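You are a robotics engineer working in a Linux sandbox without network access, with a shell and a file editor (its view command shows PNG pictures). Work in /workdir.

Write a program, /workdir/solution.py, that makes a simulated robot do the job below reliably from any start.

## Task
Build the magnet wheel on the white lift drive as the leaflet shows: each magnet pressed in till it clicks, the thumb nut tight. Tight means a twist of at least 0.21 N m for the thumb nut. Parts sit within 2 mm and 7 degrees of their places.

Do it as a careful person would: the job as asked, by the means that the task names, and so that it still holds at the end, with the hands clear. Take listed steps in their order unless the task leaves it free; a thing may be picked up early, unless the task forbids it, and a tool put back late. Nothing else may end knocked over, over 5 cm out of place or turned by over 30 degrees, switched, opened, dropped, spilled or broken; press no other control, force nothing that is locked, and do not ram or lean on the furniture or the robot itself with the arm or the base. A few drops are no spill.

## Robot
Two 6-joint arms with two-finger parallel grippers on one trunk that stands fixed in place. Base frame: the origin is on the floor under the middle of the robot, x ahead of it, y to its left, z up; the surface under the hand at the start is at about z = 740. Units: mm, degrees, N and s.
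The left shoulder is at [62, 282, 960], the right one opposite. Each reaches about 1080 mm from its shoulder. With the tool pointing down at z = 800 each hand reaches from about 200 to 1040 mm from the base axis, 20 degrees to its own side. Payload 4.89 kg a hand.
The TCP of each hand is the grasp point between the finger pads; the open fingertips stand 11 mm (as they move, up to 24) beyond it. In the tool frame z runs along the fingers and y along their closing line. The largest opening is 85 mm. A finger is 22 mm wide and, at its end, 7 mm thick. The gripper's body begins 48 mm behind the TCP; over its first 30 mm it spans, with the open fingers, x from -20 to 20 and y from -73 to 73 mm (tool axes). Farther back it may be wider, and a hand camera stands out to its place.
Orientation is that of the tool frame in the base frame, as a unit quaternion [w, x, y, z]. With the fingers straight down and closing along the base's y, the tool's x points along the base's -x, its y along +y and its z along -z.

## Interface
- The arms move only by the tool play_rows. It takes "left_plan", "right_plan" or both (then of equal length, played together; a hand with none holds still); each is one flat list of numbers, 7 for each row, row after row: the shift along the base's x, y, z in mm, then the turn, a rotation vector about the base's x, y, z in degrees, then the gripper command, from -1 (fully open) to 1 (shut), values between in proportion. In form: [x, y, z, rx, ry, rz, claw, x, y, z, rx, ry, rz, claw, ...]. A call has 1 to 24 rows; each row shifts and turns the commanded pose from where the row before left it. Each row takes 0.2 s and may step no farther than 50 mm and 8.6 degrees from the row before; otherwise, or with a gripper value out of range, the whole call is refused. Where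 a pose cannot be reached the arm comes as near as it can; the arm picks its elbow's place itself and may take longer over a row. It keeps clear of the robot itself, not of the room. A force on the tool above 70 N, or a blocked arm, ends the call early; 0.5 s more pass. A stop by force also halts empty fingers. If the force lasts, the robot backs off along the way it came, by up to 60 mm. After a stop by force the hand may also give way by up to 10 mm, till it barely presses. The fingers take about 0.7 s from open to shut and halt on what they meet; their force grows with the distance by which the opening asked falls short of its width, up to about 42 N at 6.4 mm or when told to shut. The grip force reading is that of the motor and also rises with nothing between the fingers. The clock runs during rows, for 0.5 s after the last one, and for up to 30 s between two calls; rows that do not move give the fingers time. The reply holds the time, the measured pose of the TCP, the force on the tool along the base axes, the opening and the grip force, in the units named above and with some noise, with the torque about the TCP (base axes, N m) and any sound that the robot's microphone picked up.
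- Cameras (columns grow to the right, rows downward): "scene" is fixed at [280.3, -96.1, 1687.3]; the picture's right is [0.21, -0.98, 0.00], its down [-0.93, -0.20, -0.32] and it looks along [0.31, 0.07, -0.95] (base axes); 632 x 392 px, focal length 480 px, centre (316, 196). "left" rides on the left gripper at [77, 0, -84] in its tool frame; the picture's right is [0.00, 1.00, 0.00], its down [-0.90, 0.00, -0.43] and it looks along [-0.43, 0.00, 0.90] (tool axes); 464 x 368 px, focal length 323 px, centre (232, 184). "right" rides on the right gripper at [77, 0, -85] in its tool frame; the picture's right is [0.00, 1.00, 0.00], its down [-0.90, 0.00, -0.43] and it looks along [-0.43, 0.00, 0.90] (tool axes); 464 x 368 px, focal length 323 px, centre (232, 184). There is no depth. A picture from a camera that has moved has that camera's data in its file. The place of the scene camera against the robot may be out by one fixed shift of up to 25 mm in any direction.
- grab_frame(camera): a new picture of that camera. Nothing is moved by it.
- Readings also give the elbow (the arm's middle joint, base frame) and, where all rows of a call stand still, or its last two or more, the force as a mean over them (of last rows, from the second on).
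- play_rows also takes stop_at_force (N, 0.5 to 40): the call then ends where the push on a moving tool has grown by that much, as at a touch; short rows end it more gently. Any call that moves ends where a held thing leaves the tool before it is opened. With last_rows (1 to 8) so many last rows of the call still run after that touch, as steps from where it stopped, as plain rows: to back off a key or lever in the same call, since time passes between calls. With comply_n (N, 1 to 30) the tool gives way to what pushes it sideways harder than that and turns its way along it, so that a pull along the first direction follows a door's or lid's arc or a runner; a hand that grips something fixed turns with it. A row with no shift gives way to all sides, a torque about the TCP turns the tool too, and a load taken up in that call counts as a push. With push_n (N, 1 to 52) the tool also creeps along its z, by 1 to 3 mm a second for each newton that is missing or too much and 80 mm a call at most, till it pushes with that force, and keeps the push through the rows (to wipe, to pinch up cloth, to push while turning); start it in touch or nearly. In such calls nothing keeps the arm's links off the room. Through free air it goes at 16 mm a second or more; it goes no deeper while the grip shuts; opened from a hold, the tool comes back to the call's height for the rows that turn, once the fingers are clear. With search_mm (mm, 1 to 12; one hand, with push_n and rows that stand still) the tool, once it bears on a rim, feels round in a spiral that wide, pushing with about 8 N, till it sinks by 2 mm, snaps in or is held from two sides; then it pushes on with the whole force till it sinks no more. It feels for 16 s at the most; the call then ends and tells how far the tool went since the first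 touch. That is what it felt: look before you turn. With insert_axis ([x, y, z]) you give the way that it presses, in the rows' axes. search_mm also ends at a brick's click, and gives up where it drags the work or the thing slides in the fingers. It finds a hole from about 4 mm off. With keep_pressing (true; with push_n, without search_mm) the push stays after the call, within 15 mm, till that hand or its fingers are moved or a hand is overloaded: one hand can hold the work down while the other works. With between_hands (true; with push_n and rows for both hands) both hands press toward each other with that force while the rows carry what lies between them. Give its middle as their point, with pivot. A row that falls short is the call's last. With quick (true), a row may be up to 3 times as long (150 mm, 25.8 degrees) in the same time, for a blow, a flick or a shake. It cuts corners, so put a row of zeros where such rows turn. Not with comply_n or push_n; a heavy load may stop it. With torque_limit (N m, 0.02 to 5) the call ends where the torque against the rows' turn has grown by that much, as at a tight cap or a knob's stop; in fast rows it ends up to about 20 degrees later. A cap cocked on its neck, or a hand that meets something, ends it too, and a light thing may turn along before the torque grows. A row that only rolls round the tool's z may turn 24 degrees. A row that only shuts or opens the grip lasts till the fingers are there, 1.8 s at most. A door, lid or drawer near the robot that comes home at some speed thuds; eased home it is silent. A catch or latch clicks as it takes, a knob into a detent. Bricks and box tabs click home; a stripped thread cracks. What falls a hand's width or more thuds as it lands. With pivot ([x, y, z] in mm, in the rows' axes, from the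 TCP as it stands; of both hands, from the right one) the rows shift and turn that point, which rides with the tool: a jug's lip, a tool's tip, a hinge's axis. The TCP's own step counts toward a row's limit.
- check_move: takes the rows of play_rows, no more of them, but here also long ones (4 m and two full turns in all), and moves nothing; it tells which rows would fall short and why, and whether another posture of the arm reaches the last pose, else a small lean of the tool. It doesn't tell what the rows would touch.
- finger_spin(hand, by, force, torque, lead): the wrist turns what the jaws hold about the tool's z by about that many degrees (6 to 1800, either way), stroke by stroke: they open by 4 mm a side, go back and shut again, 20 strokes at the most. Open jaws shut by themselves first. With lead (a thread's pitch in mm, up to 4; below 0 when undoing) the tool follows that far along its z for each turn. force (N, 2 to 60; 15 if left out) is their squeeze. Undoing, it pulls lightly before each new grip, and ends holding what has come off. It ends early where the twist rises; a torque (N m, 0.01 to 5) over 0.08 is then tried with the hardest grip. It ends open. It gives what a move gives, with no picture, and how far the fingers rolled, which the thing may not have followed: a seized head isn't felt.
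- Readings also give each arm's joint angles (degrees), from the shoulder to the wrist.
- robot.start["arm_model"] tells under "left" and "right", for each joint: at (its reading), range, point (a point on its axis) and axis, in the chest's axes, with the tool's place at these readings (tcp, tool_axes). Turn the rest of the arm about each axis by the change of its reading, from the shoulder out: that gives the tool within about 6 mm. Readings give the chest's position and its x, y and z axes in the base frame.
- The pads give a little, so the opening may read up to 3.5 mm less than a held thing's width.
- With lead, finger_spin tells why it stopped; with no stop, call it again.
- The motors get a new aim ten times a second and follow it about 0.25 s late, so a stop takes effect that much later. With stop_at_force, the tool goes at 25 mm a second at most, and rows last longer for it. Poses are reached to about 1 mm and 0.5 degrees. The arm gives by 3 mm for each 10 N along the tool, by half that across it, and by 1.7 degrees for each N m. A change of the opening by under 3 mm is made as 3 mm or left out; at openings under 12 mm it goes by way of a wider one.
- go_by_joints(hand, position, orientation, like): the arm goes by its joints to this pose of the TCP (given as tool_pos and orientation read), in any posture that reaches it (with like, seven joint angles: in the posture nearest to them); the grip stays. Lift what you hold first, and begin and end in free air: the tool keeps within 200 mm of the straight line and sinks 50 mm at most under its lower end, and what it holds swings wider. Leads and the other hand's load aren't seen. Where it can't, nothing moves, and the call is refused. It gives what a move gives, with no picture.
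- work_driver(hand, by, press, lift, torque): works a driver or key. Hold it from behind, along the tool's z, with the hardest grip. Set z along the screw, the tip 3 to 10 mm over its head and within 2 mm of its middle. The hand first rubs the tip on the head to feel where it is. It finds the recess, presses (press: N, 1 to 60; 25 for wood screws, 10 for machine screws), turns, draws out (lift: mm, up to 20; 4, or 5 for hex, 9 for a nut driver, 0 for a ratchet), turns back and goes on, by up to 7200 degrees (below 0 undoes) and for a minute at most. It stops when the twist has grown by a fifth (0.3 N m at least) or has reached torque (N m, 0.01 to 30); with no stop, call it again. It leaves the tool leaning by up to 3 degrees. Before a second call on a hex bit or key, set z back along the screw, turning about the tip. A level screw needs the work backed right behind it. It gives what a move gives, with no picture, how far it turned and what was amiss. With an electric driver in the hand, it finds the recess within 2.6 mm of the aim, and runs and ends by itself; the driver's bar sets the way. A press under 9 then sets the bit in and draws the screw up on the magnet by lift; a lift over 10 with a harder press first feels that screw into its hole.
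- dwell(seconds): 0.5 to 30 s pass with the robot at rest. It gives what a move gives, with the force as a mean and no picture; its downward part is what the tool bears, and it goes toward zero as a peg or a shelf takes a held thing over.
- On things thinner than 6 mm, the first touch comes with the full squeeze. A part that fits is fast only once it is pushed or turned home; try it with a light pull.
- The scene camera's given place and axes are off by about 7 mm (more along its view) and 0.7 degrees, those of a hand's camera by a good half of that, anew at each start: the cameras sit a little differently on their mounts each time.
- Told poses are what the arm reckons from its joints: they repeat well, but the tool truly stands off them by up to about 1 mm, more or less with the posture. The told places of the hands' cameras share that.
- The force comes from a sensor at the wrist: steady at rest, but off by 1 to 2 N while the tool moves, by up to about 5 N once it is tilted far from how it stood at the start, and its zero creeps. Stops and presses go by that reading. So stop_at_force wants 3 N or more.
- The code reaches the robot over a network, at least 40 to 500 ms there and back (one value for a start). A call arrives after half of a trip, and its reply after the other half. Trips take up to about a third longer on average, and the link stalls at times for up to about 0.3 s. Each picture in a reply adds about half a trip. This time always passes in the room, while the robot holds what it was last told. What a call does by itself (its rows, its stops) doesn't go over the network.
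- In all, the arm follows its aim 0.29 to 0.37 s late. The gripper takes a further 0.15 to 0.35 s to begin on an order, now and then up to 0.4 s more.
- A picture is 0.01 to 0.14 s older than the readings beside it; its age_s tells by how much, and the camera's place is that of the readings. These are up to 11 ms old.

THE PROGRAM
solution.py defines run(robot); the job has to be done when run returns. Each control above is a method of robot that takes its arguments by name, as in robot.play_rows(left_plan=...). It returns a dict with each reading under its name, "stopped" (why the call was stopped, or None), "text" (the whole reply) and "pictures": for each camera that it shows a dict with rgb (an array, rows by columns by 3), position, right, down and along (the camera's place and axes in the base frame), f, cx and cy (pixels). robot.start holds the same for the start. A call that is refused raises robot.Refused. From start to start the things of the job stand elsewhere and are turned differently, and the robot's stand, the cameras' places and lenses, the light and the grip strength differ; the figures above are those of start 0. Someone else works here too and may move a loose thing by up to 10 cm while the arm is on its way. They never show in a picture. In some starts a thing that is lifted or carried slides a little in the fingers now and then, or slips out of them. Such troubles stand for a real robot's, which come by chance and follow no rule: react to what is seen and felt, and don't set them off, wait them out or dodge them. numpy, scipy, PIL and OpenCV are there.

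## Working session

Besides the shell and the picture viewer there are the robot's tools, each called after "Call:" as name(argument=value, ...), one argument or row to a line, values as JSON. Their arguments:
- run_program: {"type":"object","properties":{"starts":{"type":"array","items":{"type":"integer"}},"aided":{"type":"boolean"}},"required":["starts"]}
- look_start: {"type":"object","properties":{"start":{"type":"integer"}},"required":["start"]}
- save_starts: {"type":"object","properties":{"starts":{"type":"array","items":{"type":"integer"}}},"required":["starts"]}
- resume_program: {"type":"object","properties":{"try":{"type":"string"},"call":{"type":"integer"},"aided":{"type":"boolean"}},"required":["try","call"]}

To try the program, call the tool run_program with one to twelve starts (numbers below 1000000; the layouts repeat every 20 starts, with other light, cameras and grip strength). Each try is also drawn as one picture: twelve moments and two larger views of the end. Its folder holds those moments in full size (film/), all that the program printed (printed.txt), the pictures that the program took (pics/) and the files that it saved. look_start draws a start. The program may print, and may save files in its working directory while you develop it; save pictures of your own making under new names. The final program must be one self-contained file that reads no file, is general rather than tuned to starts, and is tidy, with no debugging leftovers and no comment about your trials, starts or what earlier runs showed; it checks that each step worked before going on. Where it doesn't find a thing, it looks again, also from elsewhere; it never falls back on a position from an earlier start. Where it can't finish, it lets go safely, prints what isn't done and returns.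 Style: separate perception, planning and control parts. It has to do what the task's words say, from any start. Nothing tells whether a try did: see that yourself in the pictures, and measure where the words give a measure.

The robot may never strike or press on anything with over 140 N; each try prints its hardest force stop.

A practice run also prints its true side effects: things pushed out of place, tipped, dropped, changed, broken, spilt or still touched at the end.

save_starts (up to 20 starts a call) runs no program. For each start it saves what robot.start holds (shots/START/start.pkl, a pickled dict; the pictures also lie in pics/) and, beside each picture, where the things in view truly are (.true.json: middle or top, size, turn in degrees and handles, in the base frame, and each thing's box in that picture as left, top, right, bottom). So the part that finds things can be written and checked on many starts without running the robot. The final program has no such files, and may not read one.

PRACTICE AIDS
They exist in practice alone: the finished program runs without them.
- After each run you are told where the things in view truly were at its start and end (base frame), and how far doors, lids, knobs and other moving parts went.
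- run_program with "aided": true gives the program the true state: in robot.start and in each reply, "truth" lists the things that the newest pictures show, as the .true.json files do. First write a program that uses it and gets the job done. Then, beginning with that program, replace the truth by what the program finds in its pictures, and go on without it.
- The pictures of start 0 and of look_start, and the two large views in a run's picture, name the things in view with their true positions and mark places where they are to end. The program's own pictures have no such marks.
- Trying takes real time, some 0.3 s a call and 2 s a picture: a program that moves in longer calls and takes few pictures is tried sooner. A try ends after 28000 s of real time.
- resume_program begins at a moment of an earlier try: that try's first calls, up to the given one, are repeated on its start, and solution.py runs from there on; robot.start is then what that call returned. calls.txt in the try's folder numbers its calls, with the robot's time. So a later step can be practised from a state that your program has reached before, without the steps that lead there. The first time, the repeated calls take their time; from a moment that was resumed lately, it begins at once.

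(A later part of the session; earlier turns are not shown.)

Call:
run_program(
  starts=[200,221,242,263,287,308,330,354,375,396,418,439],
)

```text
start 200: the program ran to its end; ended at 696 s after 266 calls; force stops 0; side effects: none; picture: runs/029_start200/film.png
truly, at the start (base frame, mm): lift drive middle [576.0, 21.0, 772.0], turned 98.0 degrees; wheel hub middle [664.0, -175.0, 751.0], turned -83.0 degrees; wheel arm middle [543.0, 312.0, 750.0], turned -86.0 degrees; wheel arm middle [543.0, 208.0, 750.0], turned 84.0 degrees; wheel arm middle [605.0, 312.0, 750.0], turned -96.0 degrees; wheel arm middle [605.0, 208.0, 750.0], turned 95.0 degrees; wheel arm middle [667.0, 312.0, 750.0], turned -82.0 degrees; wheel arm middle [667.0, 208.0, 750.0], turned 88.0 degrees; clamp disc middle [654.0, -250.0, 749.0], turned -97.0 degrees; pot magnet middle [548.0, -180.0, 751.0], turned 83.0 degrees; pot magnet middle [542.0, -230.0, 751.0], turned 83.0 degrees; pot magnet middle [536.0, -279.0, 751.0], turned 83.0 degrees; pot magnet middle [594.0, -186.0, 751.0], turned 83.0 degrees; pot magnet middle [588.0, -236.0, 751.0], turned 83.0 degrees; pot magnet middle [581.0, -285.0, 751.0], turned 83.0 degrees; thumb nut middle [646.0, -318.0, 751.0], turned 83.0 degrees
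truly, at the end (base frame, mm): lift drive middle [576.0, 21.0, 772.0], turned 97.0 degrees; wheel hub middle [571.0, 20.0, 778.0], turned -82.0 degrees; wheel arm middle [577.0, -27.0, 780.0], turned -83.0 degrees; wheel arm middle [564.0, 67.0, 780.0], turned 98.0 degrees; wheel arm middle [608.0, 49.0, 780.0], turned 38.0 degrees; wheel arm middle [527.0, 38.0, 780.0], turned 158.0 degrees; wheel arm middle [615.0, 2.0, 780.0], turned -22.0 degrees; wheel arm middle [533.0, -9.0, 780.0], turned -142.0 degrees; clamp disc middle [571.0, 20.0, 791.0], turned -98.0 degrees; pot magnet middle [635.0, -6.0, 787.0], turned 60.0 degrees; pot magnet middle [579.0, -48.0, 787.0], turned 0.0 degrees; pot magnet middle [625.0, 62.0, 787.0], turned 121.0 degrees; pot magnet middle [508.0, 46.0, 787.0], turned -120.0 degrees; pot magnet middle [517.0, -22.0, 787.0], turned 119.0 degrees; pot magnet middle [561.0, 88.0, 787.0], turned -179.0 degrees; thumb nut middle [570.0, 20.0, 803.0], turned 65.0 degrees
The magnet wheel is built and its nut is tight.

start 221: the program ran to its end; ended at 822 s after 283 calls; force stops 0; side effects: none; picture: runs/029_start221/film.png
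truly, at the start (base frame, mm): lift drive middle [696.0, 68.0, 772.0], turned -19.0 degrees; wheel hub middle [757.0, -120.0, 751.0], turned -78.0 degrees; wheel arm middle [643.0, 362.0, 750.0], turned -86.0 degrees; wheel arm middle [643.0, 258.0, 750.0], turned 84.0 degrees; wheel arm middle [705.0, 362.0, 750.0], turned -96.0 degrees; wheel arm middle [705.0, 258.0, 750.0], turned 95.0 degrees; wheel arm middle [767.0, 362.0, 750.0], turned -82.0 degrees; wheel arm middle [767.0, 258.0, 750.0], turned 88.0 degrees; clamp disc middle [754.0, -196.0, 749.0], turned -92.0 degrees; pot magnet middle [642.0, -136.0, 751.0], turned 88.0 degrees; pot magnet middle [641.0, -186.0, 751.0], turned 88.0 degrees; pot magnet middle [639.0, -236.0, 751.0], turned 88.0 degrees; pot magnet middle [688.0, -138.0, 751.0], turned 88.0 degrees; pot magnet middle [687.0, -188.0, 751.0], turned 88.0 degrees; pot magnet middle [685.0, -238.0, 751.0], turned 88.0 degrees; thumb nut middle [752.0, -264.0, 751.0], turned 88.0 degrees
truly, at the end (base frame, mm): lift drive middle [696.0, 68.0, 772.0], turned -19.0 degrees; wheel hub middle [698.0, 74.0, 778.0], turned -78.0 degrees; wheel arm middle [689.0, 120.0, 780.0], turned 100.0 degrees; wheel arm middle [733.0, 105.0, 780.0], turned 40.0 degrees; wheel arm middle [707.0, 28.0, 780.0], turned -78.0 degrees; wheel arm middle [742.0, 59.0, 780.0], turned -19.0 degrees; wheel arm middle [663.0, 42.0, 780.0], turned -138.0 degrees; wheel arm middle [653.0, 88.0, 780.0], turned 162.0 degrees; clamp disc middle [698.0, 74.0, 791.0], turned -92.0 degrees; pot magnet middle [712.0, 8.0, 787.0], turned 11.0 degrees; pot magnet middle [749.0, 118.0, 787.0], turned 128.0 degrees; pot magnet middle [762.0, 52.0, 787.0], turned 68.0 degrees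; pot magnet middle [647.0, 28.0, 787.0], turned -49.0 degrees; pot magnet middle [685.0, 141.0, 787.0], turned -172.0 degrees; pot magnet middle [633.0, 95.0, 787.0], turned -111.0 degrees; thumb nut middle [697.0, 74.0, 803.0], turned 77.0 degrees
The magnet wheel is built and its nut is tight.

start 242: the program ran to its end; ended at 763 s after 279 calls; force stops 0; side effects: none; picture: runs/029_start242/film.png
truly, at the start (base frame, mm): lift drive middle [648.0, -37.0, 772.0], turned -78.0 degrees; wheel hub middle [713.0, -229.0, 751.0], turned -83.0 degrees; wheel arm middle [593.0, 262.0, 750.0], turned -86.0 degrees; wheel arm middle [593.0, 158.0, 750.0], turned 84.0 degrees; wheel arm middle [655.0, 262.0, 750.0], turned -96.0 degrees; wheel arm middle [655.0, 158.0, 750.0], turned 95.0 degrees; wheel arm middle [717.0, 262.0, 750.0], turned -82.0 degrees; wheel arm middle [717.0, 158.0, 750.0], turned 88.0 degrees; clamp disc middle [703.0, -304.0, 749.0], turned -97.0 degrees; pot magnet middle [598.0, -234.0, 751.0], turned 83.0 degrees; pot magnet middle [591.0, -284.0, 751.0], turned 83.0 degrees; pot magnet middle [585.0, -333.0, 751.0], turned 83.0 degrees; pot magnet middle [643.0, -240.0, 751.0], turned 83.0 degrees; pot magnet middle [637.0, -290.0, 751.0], turned 83.0 degrees; pot magnet middle [630.0, -339.0, 751.0], turned 83.0 degrees; thumb nut middle [694.0, -372.0, 751.0], turned 83.0 degrees
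truly, at the end (base frame, mm): lift drive middle [648.0, -37.0, 772.0], turned -78.0 degrees; wheel hub middle [654.0, -36.0, 778.0], turned -81.0 degrees; wheel arm middle [610.0, -19.0, 780.0], turned 159.0 degrees; wheel arm middle [617.0, -65.0, 780.0], turned -142.0 degrees; wheel arm middle [647.0, 10.0, 780.0], turned 99.0 degrees; wheel arm middle [662.0, -82.0, 780.0], turned -80.0 degrees; wheel arm middle [699.0, -53.0, 780.0], turned -21.0 degrees; wheel arm middle [691.0, -6.0, 780.0], turned 39.0 degrees; clamp disc middle [654.0, -36.0, 791.0], turned -98.0 degrees; pot magnet middle [644.0, 31.0, 787.0], turned -179.0 degrees; pot magnet middle [708.0, 7.0, 787.0], turned 121.0 degrees; pot magnet middle [590.0, -11.0, 787.0], turned -119.0 degrees; pot magnet middle [601.0, -78.0, 787.0], turned -61.0 degrees; pot magnet middle [666.0, -103.0, 787.0], turned 2.0 degrees; pot magnet middle [718.0, -60.0, 787.0], turned 61.0 degrees; thumb nut middle [654.0, -36.0, 803.0], turned 61.0 degrees
The magnet wheel is built and its nut is tight.

start 263: the program ran to its end; ended at 964 s after 340 calls; force stops 0; side effects: none; picture: runs/029_start263/film.png
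truly, at the start (base frame, mm): lift drive middle [631.0, 67.0, 772.0], turned -98.0 degrees; wheel hub middle [708.0, -131.0, 751.0], turned -82.0 degrees; wheel arm middle [593.0, 362.0, 750.0], turned -86.0 degrees; wheel arm middle [593.0, 258.0, 750.0], turned 84.0 degrees; wheel arm middle [655.0, 362.0, 750.0], turned -96.0 degrees; wheel arm middle [655.0, 258.0, 750.0], turned 95.0 degrees; wheel arm middle [717.0, 362.0, 750.0], turned -82.0 degrees; wheel arm middle [717.0, 258.0, 750.0], turned 88.0 degrees; clamp disc middle [700.0, -207.0, 749.0], turned -96.0 degrees; pot magnet middle [593.0, -138.0, 751.0], turned 84.0 degrees; pot magnet middle [587.0, -188.0, 751.0], turned 84.0 degrees; pot magnet middle [582.0, -238.0, 751.0], turned 84.0 degrees; pot magnet middle [638.0, -144.0, 751.0], turned 84.0 degrees; pot magnet middle [633.0, -193.0, 751.0], turned 84.0 degrees; pot magnet middle [627.0, -243.0, 751.0], turned 84.0 degrees; thumb nut middle [692.0, -274.0, 751.0], turned 84.0 degrees
truly, at the end (base frame, mm): lift drive middle [631.0, 67.0, 772.0], turned -98.0 degrees; wheel hub middle [637.0, 66.0, 778.0], turned -98.0 degrees; wheel arm middle [630.0, 19.0, 780.0], turned -99.0 degrees; wheel arm middle [674.0, 36.0, 780.0], turned -39.0 degrees; wheel arm middle [593.0, 47.0, 780.0], turned -157.0 degrees; wheel arm middle [599.0, 95.0, 780.0], turned 143.0 degrees; wheel arm middle [680.0, 83.0, 780.0], turned 22.0 degrees; wheel arm middle [643.0, 113.0, 780.0], turned 83.0 degrees; clamp disc middle [637.0, 66.0, 791.0], turned -103.0 degrees; pot magnet middle [626.0, -2.0, 787.0], turned -15.0 degrees; pot magnet middle [691.0, 23.0, 787.0], turned 45.0 degrees; pot magnet middle [699.0, 91.0, 787.0], turned 106.0 degrees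; pot magnet middle [574.0, 39.0, 787.0], turned 106.0 degrees; pot magnet middle [645.0, 134.0, 787.0], turned 166.0 degrees; pot magnet middle [582.0, 108.0, 787.0], turned -135.0 degrees; thumb nut middle [636.0, 66.0, 803.0], turned 68.0 degrees
Looking again: the wheel arm isn't where it was.
Setback: the wheel arm slipped out of the fingers.
The magnet wheel is built and its nut is tight.

start 287: the program ran to its end; ended at 759 s after 256 calls; force stops 0; side effects: none; picture: runs/029_start287/film.png
truly, at the start (base frame, mm): lift drive middle [582.0, 8.0, 772.0], turned -97.0 degrees; wheel hub middle [642.0, -165.0, 751.0], turned -66.0 degrees; wheel arm middle [543.0, 312.0, 750.0], turned -86.0 degrees; wheel arm middle [543.0, 208.0, 750.0], turned 84.0 degrees; wheel arm middle [605.0, 312.0, 750.0], turned -96.0 degrees; wheel arm middle [605.0, 208.0, 750.0], turned 95.0 degrees; wheel arm middle [667.0, 312.0, 750.0], turned -82.0 degrees; wheel arm middle [667.0, 208.0, 750.0], turned 88.0 degrees; clamp disc middle [655.0, -240.0, 749.0], turned -80.0 degrees; pot magnet middle [533.0, -204.0, 751.0], turned 100.0 degrees; pot magnet middle [541.0, -253.0, 751.0], turned 100.0 degrees; pot magnet middle [549.0, -302.0, 751.0], turned 100.0 degrees; pot magnet middle [578.0, -196.0, 751.0], turned 100.0 degrees; pot magnet middle [586.0, -245.0, 751.0], turned 100.0 degrees; pot magnet middle [595.0, -295.0, 751.0], turned 100.0 degrees; thumb nut middle [666.0, -307.0, 751.0], turned 100.0 degrees
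truly, at the end (base frame, mm): lift drive middle [582.0, 8.0, 772.0], turned -97.0 degrees; wheel hub middle [588.0, 7.0, 778.0], turned -99.0 degrees; wheel arm middle [544.0, -9.0, 780.0], turned -161.0 degrees; wheel arm middle [553.0, 38.0, 780.0], turned 139.0 degrees; wheel arm middle [596.0, 54.0, 780.0], turned 81.0 degrees; wheel arm middle [625.0, -23.0, 780.0], turned -39.0 degrees; wheel arm middle [580.0, -39.0, 780.0], turned -100.0 degrees; wheel arm middle [632.0, 23.0, 780.0], turned 20.0 degrees; clamp disc middle [588.0, 7.0, 791.0], turned -81.0 degrees; pot magnet middle [524.0, -16.0, 787.0], turned 119.0 degrees; pot magnet middle [599.0, 74.0, 787.0], turned -180.0 degrees; pot magnet middle [537.0, 52.0, 787.0], turned -122.0 degrees; pot magnet middle [652.0, 31.0, 787.0], turned 120.0 degrees; pot magnet middle [641.0, -36.0, 787.0], turned 61.0 degrees; pot magnet middle [577.0, -60.0, 787.0], turned 1.0 degrees; thumb nut middle [588.0, 7.0, 803.0], turned 72.0 degrees
The magnet wheel is built and its nut is tight.

start 308: the program ran to its end; ended at 703 s after 255 calls; force stops 0; side effects: none; picture: runs/029_start308/film.png
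truly, at the start (base frame, mm): lift drive middle [635.0, 27.0, 772.0], turned -95.0 degrees; wheel hub middle [660.0, -186.0, 751.0], turned -80.0 degrees; wheel arm middle [551.0, 319.0, 750.0], turned -89.0 degrees; wheel arm middle [546.0, 215.0, 750.0], turned 81.0 degrees; wheel arm middle [613.0, 316.0, 750.0], turned -99.0 degrees; wheel arm middle [608.0, 212.0, 750.0], turned 92.0 degrees; wheel arm middle [675.0, 313.0, 750.0], turned -85.0 degrees; wheel arm middle [669.0, 208.0, 750.0], turned 85.0 degrees; clamp disc middle [655.0, -262.0, 749.0], turned -94.0 degrees; pot magnet middle [545.0, -197.0, 751.0], turned 86.0 degrees; pot magnet middle [541.0, -247.0, 751.0], turned 86.0 degrees; pot magnet middle [538.0, -297.0, 751.0], turned 86.0 degrees; pot magnet middle [591.0, -201.0, 751.0], turned 86.0 degrees; pot magnet middle [587.0, -251.0, 751.0], turned 86.0 degrees; pot magnet middle [583.0, -301.0, 751.0], turned 86.0 degrees; thumb nut middle [649.0, -330.0, 751.0], turned 86.0 degrees
truly, at the end (base frame, mm): lift drive middle [634.0, 28.0, 772.0], turned -96.0 degrees; wheel hub middle [640.0, 27.0, 778.0], turned -98.0 degrees; wheel arm middle [603.0, 56.0, 780.0], turned 142.0 degrees; wheel arm middle [635.0, -20.0, 780.0], turned -96.0 degrees; wheel arm middle [597.0, 9.0, 780.0], turned -158.0 degrees; wheel arm middle [684.0, 46.0, 780.0], turned 24.0 degrees; wheel arm middle [646.0, 74.0, 780.0], turned 84.0 degrees; wheel arm middle [678.0, -1.0, 780.0], turned -37.0 degrees; clamp disc middle [640.0, 28.0, 791.0], turned -95.0 degrees; pot magnet middle [587.0, 69.0, 787.0], turned -133.0 degrees; pot magnet middle [632.0, -41.0, 787.0], turned -11.0 degrees; pot magnet middle [578.0, 1.0, 787.0], turned 107.0 degrees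; pot magnet middle [695.0, -14.0, 787.0], turned 49.0 degrees; pot magnet middle [703.0, 54.0, 787.0], turned 109.0 degrees; pot magnet middle [648.0, 95.0, 787.0], turned 169.0 degrees; thumb nut middle [640.0, 27.0, 803.0], turned 61.0 degrees
The magnet wheel is built and its nut is tight.

start 330: the program ran to its end; ended at 801 s after 284 calls; force stops 0; side effects: none; picture: runs/029_start330/film.png
truly, at the start (base frame, mm): lift drive middle [569.0, 35.0, 772.0], turned -99.0 degrees; wheel hub middle [656.0, -170.0, 751.0], turned -68.0 degrees; wheel arm middle [543.0, 312.0, 750.0], turned -86.0 degrees; wheel arm middle [543.0, 208.0, 750.0], turned 84.0 degrees; wheel arm middle [605.0, 312.0, 750.0], turned -96.0 degrees; wheel arm middle [605.0, 208.0, 750.0], turned 95.0 degrees; wheel arm middle [667.0, 312.0, 750.0], turned -82.0 degrees; wheel arm middle [667.0, 208.0, 750.0], turned 88.0 degrees; clamp disc middle [667.0, -246.0, 749.0], turned -82.0 degrees; pot magnet middle [546.0, -206.0, 751.0], turned 98.0 degrees; pot magnet middle [554.0, -256.0, 751.0], turned 98.0 degrees; pot magnet middle [561.0, -305.0, 751.0], turned 98.0 degrees; pot magnet middle [592.0, -200.0, 751.0], turned 98.0 degrees; pot magnet middle [599.0, -249.0, 751.0], turned 98.0 degrees; pot magnet middle [606.0, -299.0, 751.0], turned 98.0 degrees; thumb nut middle [677.0, -313.0, 751.0], turned 98.0 degrees
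truly, at the end (base frame, mm): lift drive middle [569.0, 35.0, 772.0], turned -99.0 degrees; wheel hub middle [575.0, 34.0, 778.0], turned -99.0 degrees; wheel arm middle [531.0, 17.0, 780.0], turned -159.0 degrees; wheel arm middle [582.0, 82.0, 780.0], turned 82.0 degrees; wheel arm middle [539.0, 64.0, 780.0], turned 141.0 degrees; wheel arm middle [568.0, -13.0, 780.0], turned -99.0 degrees; wheel arm middle [612.0, 5.0, 780.0], turned -38.0 degrees; wheel arm middle [619.0, 51.0, 780.0], turned 21.0 degrees; clamp disc middle [574.0, 34.0, 791.0], turned -82.0 degrees; pot magnet middle [511.0, 10.0, 787.0], turned 119.0 degrees; pot magnet middle [522.0, 77.0, 787.0], turned -120.0 degrees; pot magnet middle [585.0, 103.0, 787.0], turned -178.0 degrees; pot magnet middle [639.0, 59.0, 787.0], turned 120.0 degrees; pot magnet middle [629.0, -8.0, 787.0], turned 60.0 degrees; pot magnet middle [564.0, -34.0, 787.0], turned -1.0 degrees; thumb nut middle [575.0, 34.0, 803.0], turned 66.0 degrees
Setback: the wheel arm slipped out of the fingers.
The magnet wheel is built and its nut is tight.

start 354: the program ran to its end; ended at 775 s after 265 calls; force stops 0; side effects: none; picture: runs/029_start354/film.png
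truly, at the start (base frame, mm): lift drive middle [659.0, 64.0, 772.0], turned 165.0 degrees; wheel hub middle [748.0, -118.0, 751.0], turned -71.0 degrees; wheel arm middle [643.0, 362.0, 750.0], turned -86.0 degrees; wheel arm middle [643.0, 258.0, 750.0], turned 84.0 degrees; wheel arm middle [705.0, 362.0, 750.0], turned -96.0 degrees; wheel arm middle [705.0, 258.0, 750.0], turned 95.0 degrees; wheel arm middle [767.0, 362.0, 750.0], turned -82.0 degrees; wheel arm middle [767.0, 258.0, 750.0], turned 88.0 degrees; clamp disc middle [754.0, -193.0, 749.0], turned -85.0 degrees; pot magnet middle [636.0, -148.0, 751.0], turned 95.0 degrees; pot magnet middle [640.0, -197.0, 751.0], turned 95.0 degrees; pot magnet middle [645.0, -247.0, 751.0], turned 95.0 degrees; pot magnet middle [682.0, -144.0, 751.0], turned 95.0 degrees; pot magnet middle [686.0, -193.0, 751.0], turned 95.0 degrees; pot magnet middle [691.0, -243.0, 751.0], turned 95.0 degrees; thumb nut middle [761.0, -261.0, 751.0], turned 95.0 degrees
truly, at the end (base frame, mm): lift drive middle [658.0, 64.0, 772.0], turned 165.0 degrees; wheel hub middle [657.0, 58.0, 778.0], turned -75.0 degrees; wheel arm middle [670.0, 12.0, 780.0], turned -74.0 degrees; wheel arm middle [611.0, 70.0, 780.0], turned 165.0 degrees; wheel arm middle [645.0, 103.0, 780.0], turned 105.0 degrees; wheel arm middle [624.0, 24.0, 780.0], turned -134.0 degrees; wheel arm middle [691.0, 92.0, 780.0], turned 45.0 degrees; wheel arm middle [703.0, 46.0, 780.0], turned -15.0 degrees; clamp disc middle [658.0, 58.0, 791.0], turned -85.0 degrees; pot magnet middle [591.0, 76.0, 787.0], turned -100.0 degrees; pot magnet middle [609.0, 8.0, 787.0], turned -40.0 degrees; pot magnet middle [675.0, -9.0, 787.0], turned 21.0 degrees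; pot magnet middle [706.0, 107.0, 787.0], turned 141.0 degrees; pot magnet middle [724.0, 40.0, 787.0], turned 81.0 degrees; pot magnet middle [639.0, 124.0, 787.0], turned -159.0 degrees; thumb nut middle [657.0, 58.0, 803.0], turned 72.0 degrees
The magnet wheel is built and its nut is tight.

start 375: the program ran to its end; ended at 843 s after 340 calls; force stops 0; side effects: none; picture: runs/029_start375/film.png
truly, at the start (base frame, mm): lift drive middle [607.0, 19.0, 772.0], turned 73.0 degrees; wheel hub middle [708.0, -176.0, 751.0], turned -79.0 degrees; wheel arm middle [593.0, 312.0, 750.0], turned -86.0 degrees; wheel arm middle [593.0, 208.0, 750.0], turned 84.0 degrees; wheel arm middle [655.0, 312.0, 750.0], turned -96.0 degrees; wheel arm middle [655.0, 208.0, 750.0], turned 95.0 degrees; wheel arm middle [717.0, 312.0, 750.0], turned -82.0 degrees; wheel arm middle [717.0, 208.0, 750.0], turned 88.0 degrees; clamp disc middle [704.0, -252.0, 749.0], turned -93.0 degrees; pot magnet middle [593.0, -191.0, 751.0], turned 87.0 degrees; pot magnet middle [591.0, -241.0, 751.0], turned 87.0 degrees; pot magnet middle [588.0, -291.0, 751.0], turned 87.0 degrees; pot magnet middle [639.0, -193.0, 751.0], turned 87.0 degrees; pot magnet middle [636.0, -243.0, 751.0], turned 87.0 degrees; pot magnet middle [634.0, -293.0, 751.0], turned 87.0 degrees; thumb nut middle [701.0, -320.0, 751.0], turned 87.0 degrees
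truly, at the end (base frame, mm): lift drive middle [607.0, 20.0, 772.0], turned 72.0 degrees; wheel hub middle [601.0, 22.0, 778.0], turned -109.0 degrees; wheel arm middle [647.0, 31.0, 780.0], turned 11.0 degrees; wheel arm middle [632.0, -15.0, 780.0], turned -49.0 degrees; wheel arm middle [586.0, -23.0, 780.0], turned -110.0 degrees; wheel arm middle [555.0, 13.0, 780.0], turned -169.0 degrees; wheel arm middle [616.0, 67.0, 780.0], turned 73.0 degrees; wheel arm middle [570.0, 57.0, 780.0], turned 132.0 degrees; clamp disc middle [601.0, 22.0, 791.0], turned -93.0 degrees; pot magnet middle [535.0, 9.0, 787.0], turned -96.0 degrees; pot magnet middle [622.0, 87.0, 787.0], turned 161.0 degrees; pot magnet middle [668.0, 35.0, 787.0], turned 98.0 degrees; pot magnet middle [556.0, 73.0, 787.0], turned -141.0 degrees; pot magnet middle [646.0, -31.0, 787.0], turned 38.0 degrees; pot magnet middle [578.0, -43.0, 787.0], turned -23.0 degrees; thumb nut middle [601.0, 22.0, 803.0], turned 62.0 degrees
Setback: the thumb nut slid in the fingers.
Looking again: the thumb nut isn't where it was.
The magnet wheel is built and its nut is tight.

start 396: the program ran to its end; ended at 732 s after 257 calls; force stops 0; side effects: none; picture: runs/029_start396/film.png
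truly, at the start (base frame, mm): lift drive middle [626.0, 29.0, 772.0], turned -93.0 degrees; wheel hub middle [698.0, -143.0, 751.0], turned -68.0 degrees; wheel arm middle [593.0, 312.0, 750.0], turned -86.0 degrees; wheel arm middle [593.0, 208.0, 750.0], turned 84.0 degrees; wheel arm middle [655.0, 312.0, 750.0], turned -96.0 degrees; wheel arm middle [655.0, 208.0, 750.0], turned 95.0 degrees; wheel arm middle [717.0, 312.0, 750.0], turned -82.0 degrees; wheel arm middle [717.0, 208.0, 750.0], turned 88.0 degrees; clamp disc middle [709.0, -218.0, 749.0], turned -82.0 degrees; pot magnet middle [588.0, -178.0, 751.0], turned 98.0 degrees; pot magnet middle [595.0, -228.0, 751.0], turned 98.0 degrees; pot magnet middle [602.0, -277.0, 751.0], turned 98.0 degrees; pot magnet middle [634.0, -172.0, 751.0], turned 98.0 degrees; pot magnet middle [641.0, -221.0, 751.0], turned 98.0 degrees; pot magnet middle [648.0, -271.0, 751.0], turned 98.0 degrees; thumb nut middle [718.0, -285.0, 751.0], turned 98.0 degrees
truly, at the end (base frame, mm): lift drive middle [625.0, 29.0, 772.0], turned -93.0 degrees; wheel hub middle [631.0, 29.0, 778.0], turned -96.0 degrees; wheel arm middle [636.0, 76.0, 780.0], turned 85.0 degrees; wheel arm middle [593.0, 57.0, 780.0], turned 143.0 degrees; wheel arm middle [588.0, 9.0, 780.0], turned -155.0 degrees; wheel arm middle [674.0, 48.0, 780.0], turned 25.0 degrees; wheel arm middle [627.0, -18.0, 780.0], turned -95.0 degrees; wheel arm middle [669.0, 1.0, 780.0], turned -35.0 degrees; clamp disc middle [632.0, 29.0, 791.0], turned -82.0 degrees; pot magnet middle [687.0, -11.0, 787.0], turned 63.0 degrees; pot magnet middle [576.0, 70.0, 787.0], turned -119.0 degrees; pot magnet middle [625.0, -39.0, 787.0], turned 3.0 degrees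; pot magnet middle [569.0, 0.0, 787.0], turned 123.0 degrees; pot magnet middle [638.0, 97.0, 787.0], turned -176.0 degrees; pot magnet middle [693.0, 57.0, 787.0], turned 124.0 degrees; thumb nut middle [631.0, 29.0, 803.0], turned 71.0 degrees
The magnet wheel is built and its nut is tight.

start 418: the program ran to its end; ended at 736 s after 257 calls; force stops 0; side effects: none; picture: runs/029_start418/film.png
truly, at the start (base frame, mm): lift drive middle [557.0, 19.0, 772.0], turned 106.0 degrees; wheel hub middle [663.0, -167.0, 751.0], turned -71.0 degrees; wheel arm middle [543.0, 312.0, 750.0], turned -86.0 degrees; wheel arm middle [543.0, 208.0, 750.0], turned 84.0 degrees; wheel arm middle [605.0, 312.0, 750.0], turned -96.0 degrees; wheel arm middle [605.0, 208.0, 750.0], turned 95.0 degrees; wheel arm middle [667.0, 312.0, 750.0], turned -82.0 degrees; wheel arm middle [667.0, 208.0, 750.0], turned 88.0 degrees; clamp disc middle [670.0, -242.0, 749.0], turned -85.0 degrees; pot magnet middle [551.0, -197.0, 751.0], turned 95.0 degrees; pot magnet middle [556.0, -247.0, 751.0], turned 95.0 degrees; pot magnet middle [560.0, -297.0, 751.0], turned 95.0 degrees; pot magnet middle [597.0, -193.0, 751.0], turned 95.0 degrees; pot magnet middle [601.0, -243.0, 751.0], turned 95.0 degrees; pot magnet middle [606.0, -292.0, 751.0], turned 95.0 degrees; thumb nut middle [676.0, -310.0, 751.0], turned 95.0 degrees
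truly, at the end (base frame, mm): lift drive middle [555.0, 19.0, 772.0], turned 106.0 degrees; wheel hub middle [550.0, 17.0, 778.0], turned -76.0 degrees; wheel arm middle [595.0, 5.0, 780.0], turned -15.0 degrees; wheel arm middle [562.0, -28.0, 780.0], turned -74.0 degrees; wheel arm middle [584.0, 50.0, 780.0], turned 45.0 degrees; wheel arm middle [505.0, 30.0, 780.0], turned 164.0 degrees; wheel arm middle [538.0, 63.0, 780.0], turned 106.0 degrees; wheel arm middle [516.0, -16.0, 780.0], turned -135.0 degrees; clamp disc middle [550.0, 17.0, 791.0], turned -78.0 degrees; pot magnet middle [599.0, 65.0, 787.0], turned 140.0 degrees; pot magnet middle [568.0, -48.0, 787.0], turned 21.0 degrees; pot magnet middle [616.0, -1.0, 787.0], turned 80.0 degrees; pot magnet middle [501.0, -30.0, 787.0], turned -40.0 degrees; pot magnet middle [484.0, 36.0, 787.0], turned -100.0 degrees; pot magnet middle [532.0, 83.0, 787.0], turned -159.0 degrees; thumb nut middle [550.0, 17.0, 803.0], turned 63.0 degrees
The magnet wheel is built and its nut is tight.

start 439: the program ran to its end; ended at 727 s after 278 calls; force stops 0; side effects: none; picture: runs/029_start439/film.png
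truly, at the start (base frame, mm): lift drive middle [670.0, -16.0, 772.0], turned -92.0 degrees; wheel hub middle [699.0, -233.0, 751.0], turned -74.0 degrees; wheel arm middle [593.0, 262.0, 750.0], turned -86.0 degrees; wheel arm middle [593.0, 158.0, 750.0], turned 84.0 degrees; wheel arm middle [655.0, 262.0, 750.0], turned -96.0 degrees; wheel arm middle [655.0, 158.0, 750.0], turned 95.0 degrees; wheel arm middle [717.0, 262.0, 750.0], turned -82.0 degrees; wheel arm middle [717.0, 158.0, 750.0], turned 88.0 degrees; clamp disc middle [702.0, -309.0, 749.0], turned -88.0 degrees; pot magnet middle [586.0, -257.0, 751.0], turned 92.0 degrees; pot magnet middle [588.0, -307.0, 751.0], turned 92.0 degrees; pot magnet middle [589.0, -357.0, 751.0], turned 92.0 degrees; pot magnet middle [632.0, -256.0, 751.0], turned 92.0 degrees; pot magnet middle [634.0, -306.0, 751.0], turned 92.0 degrees; pot magnet middle [635.0, -356.0, 751.0], turned 92.0 degrees; thumb nut middle [704.0, -377.0, 751.0], turned 92.0 degrees
truly, at the end (base frame, mm): lift drive middle [669.0, -16.0, 772.0], turned -92.0 degrees; wheel hub middle [675.0, -16.0, 778.0], turned -94.0 degrees; wheel arm middle [715.0, -42.0, 780.0], turned -33.0 degrees; wheel arm middle [679.0, 31.0, 780.0], turned 86.0 degrees; wheel arm middle [672.0, -63.0, 780.0], turned -93.0 degrees; wheel arm middle [718.0, 5.0, 780.0], turned 26.0 degrees; wheel arm middle [636.0, 10.0, 780.0], turned 146.0 degrees; wheel arm middle [632.0, -36.0, 780.0], turned -155.0 degrees; clamp disc middle [675.0, -17.0, 791.0], turned -88.0 degrees; pot magnet middle [618.0, 22.0, 787.0], turned -122.0 degrees; pot magnet middle [671.0, -85.0, 787.0], turned -2.0 degrees; pot magnet middle [737.0, 14.0, 787.0], turned 117.0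 degrees; pot magnet middle [613.0, -45.0, 787.0], turned 116.0 degrees; pot magnet middle [732.0, -54.0, 787.0], turned 58.0 degrees; pot magnet middle [680.0, 52.0, 787.0], turned 178.0 degrees; thumb nut middle [675.0, -16.0, 803.0], turned 73.0 degrees
The magnet wheel is built and its nut is tight.
```

```bash
cd /workdir; md5sum solution.py; ls runs | tail -22; cat runs/029_start263/printed.txt runs/029_start330/printed.txt runs/029_start375/printed.txt; ls runs/029_start263 runs/029_start263/film
```

```text
69b9b95c4ff353626325833f585df739  solution.py
027_start3
027_start6
028_start104
028_start111
028_start125
028_start137
028_start149
028_start152
028_start166
028_start173
029_start200
029_start221
029_start242
029_start263
029_start287
029_start308
029_start330
029_start354
029_start375
029_start396
029_start418
029_start439
Looking again: the wheel arm isn't where it was.
Setback: the wheel arm slipped out of the fingers.
The magnet wheel is built and its nut is tight.
Setback: the wheel arm slipped out of the fingers.
The magnet wheel is built and its nut is tight.
Setback: the thumb nut slid in the fingers.
Looking again: the thumb nut isn't where it was.
The magnet wheel is built and its nut is tight.
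runs/029_start263:
calls.txt
film
film.png
pics
printed.txt
solution.py

runs/029_start263/film:
00_0s.png
01_30s.png
02_69s.png
03_99s.png
04_147s.png
05_184s.png
06_272s.png
07_353s.png
08_504s.png
09_624s.png
10_855s.png
11_964s.png
```

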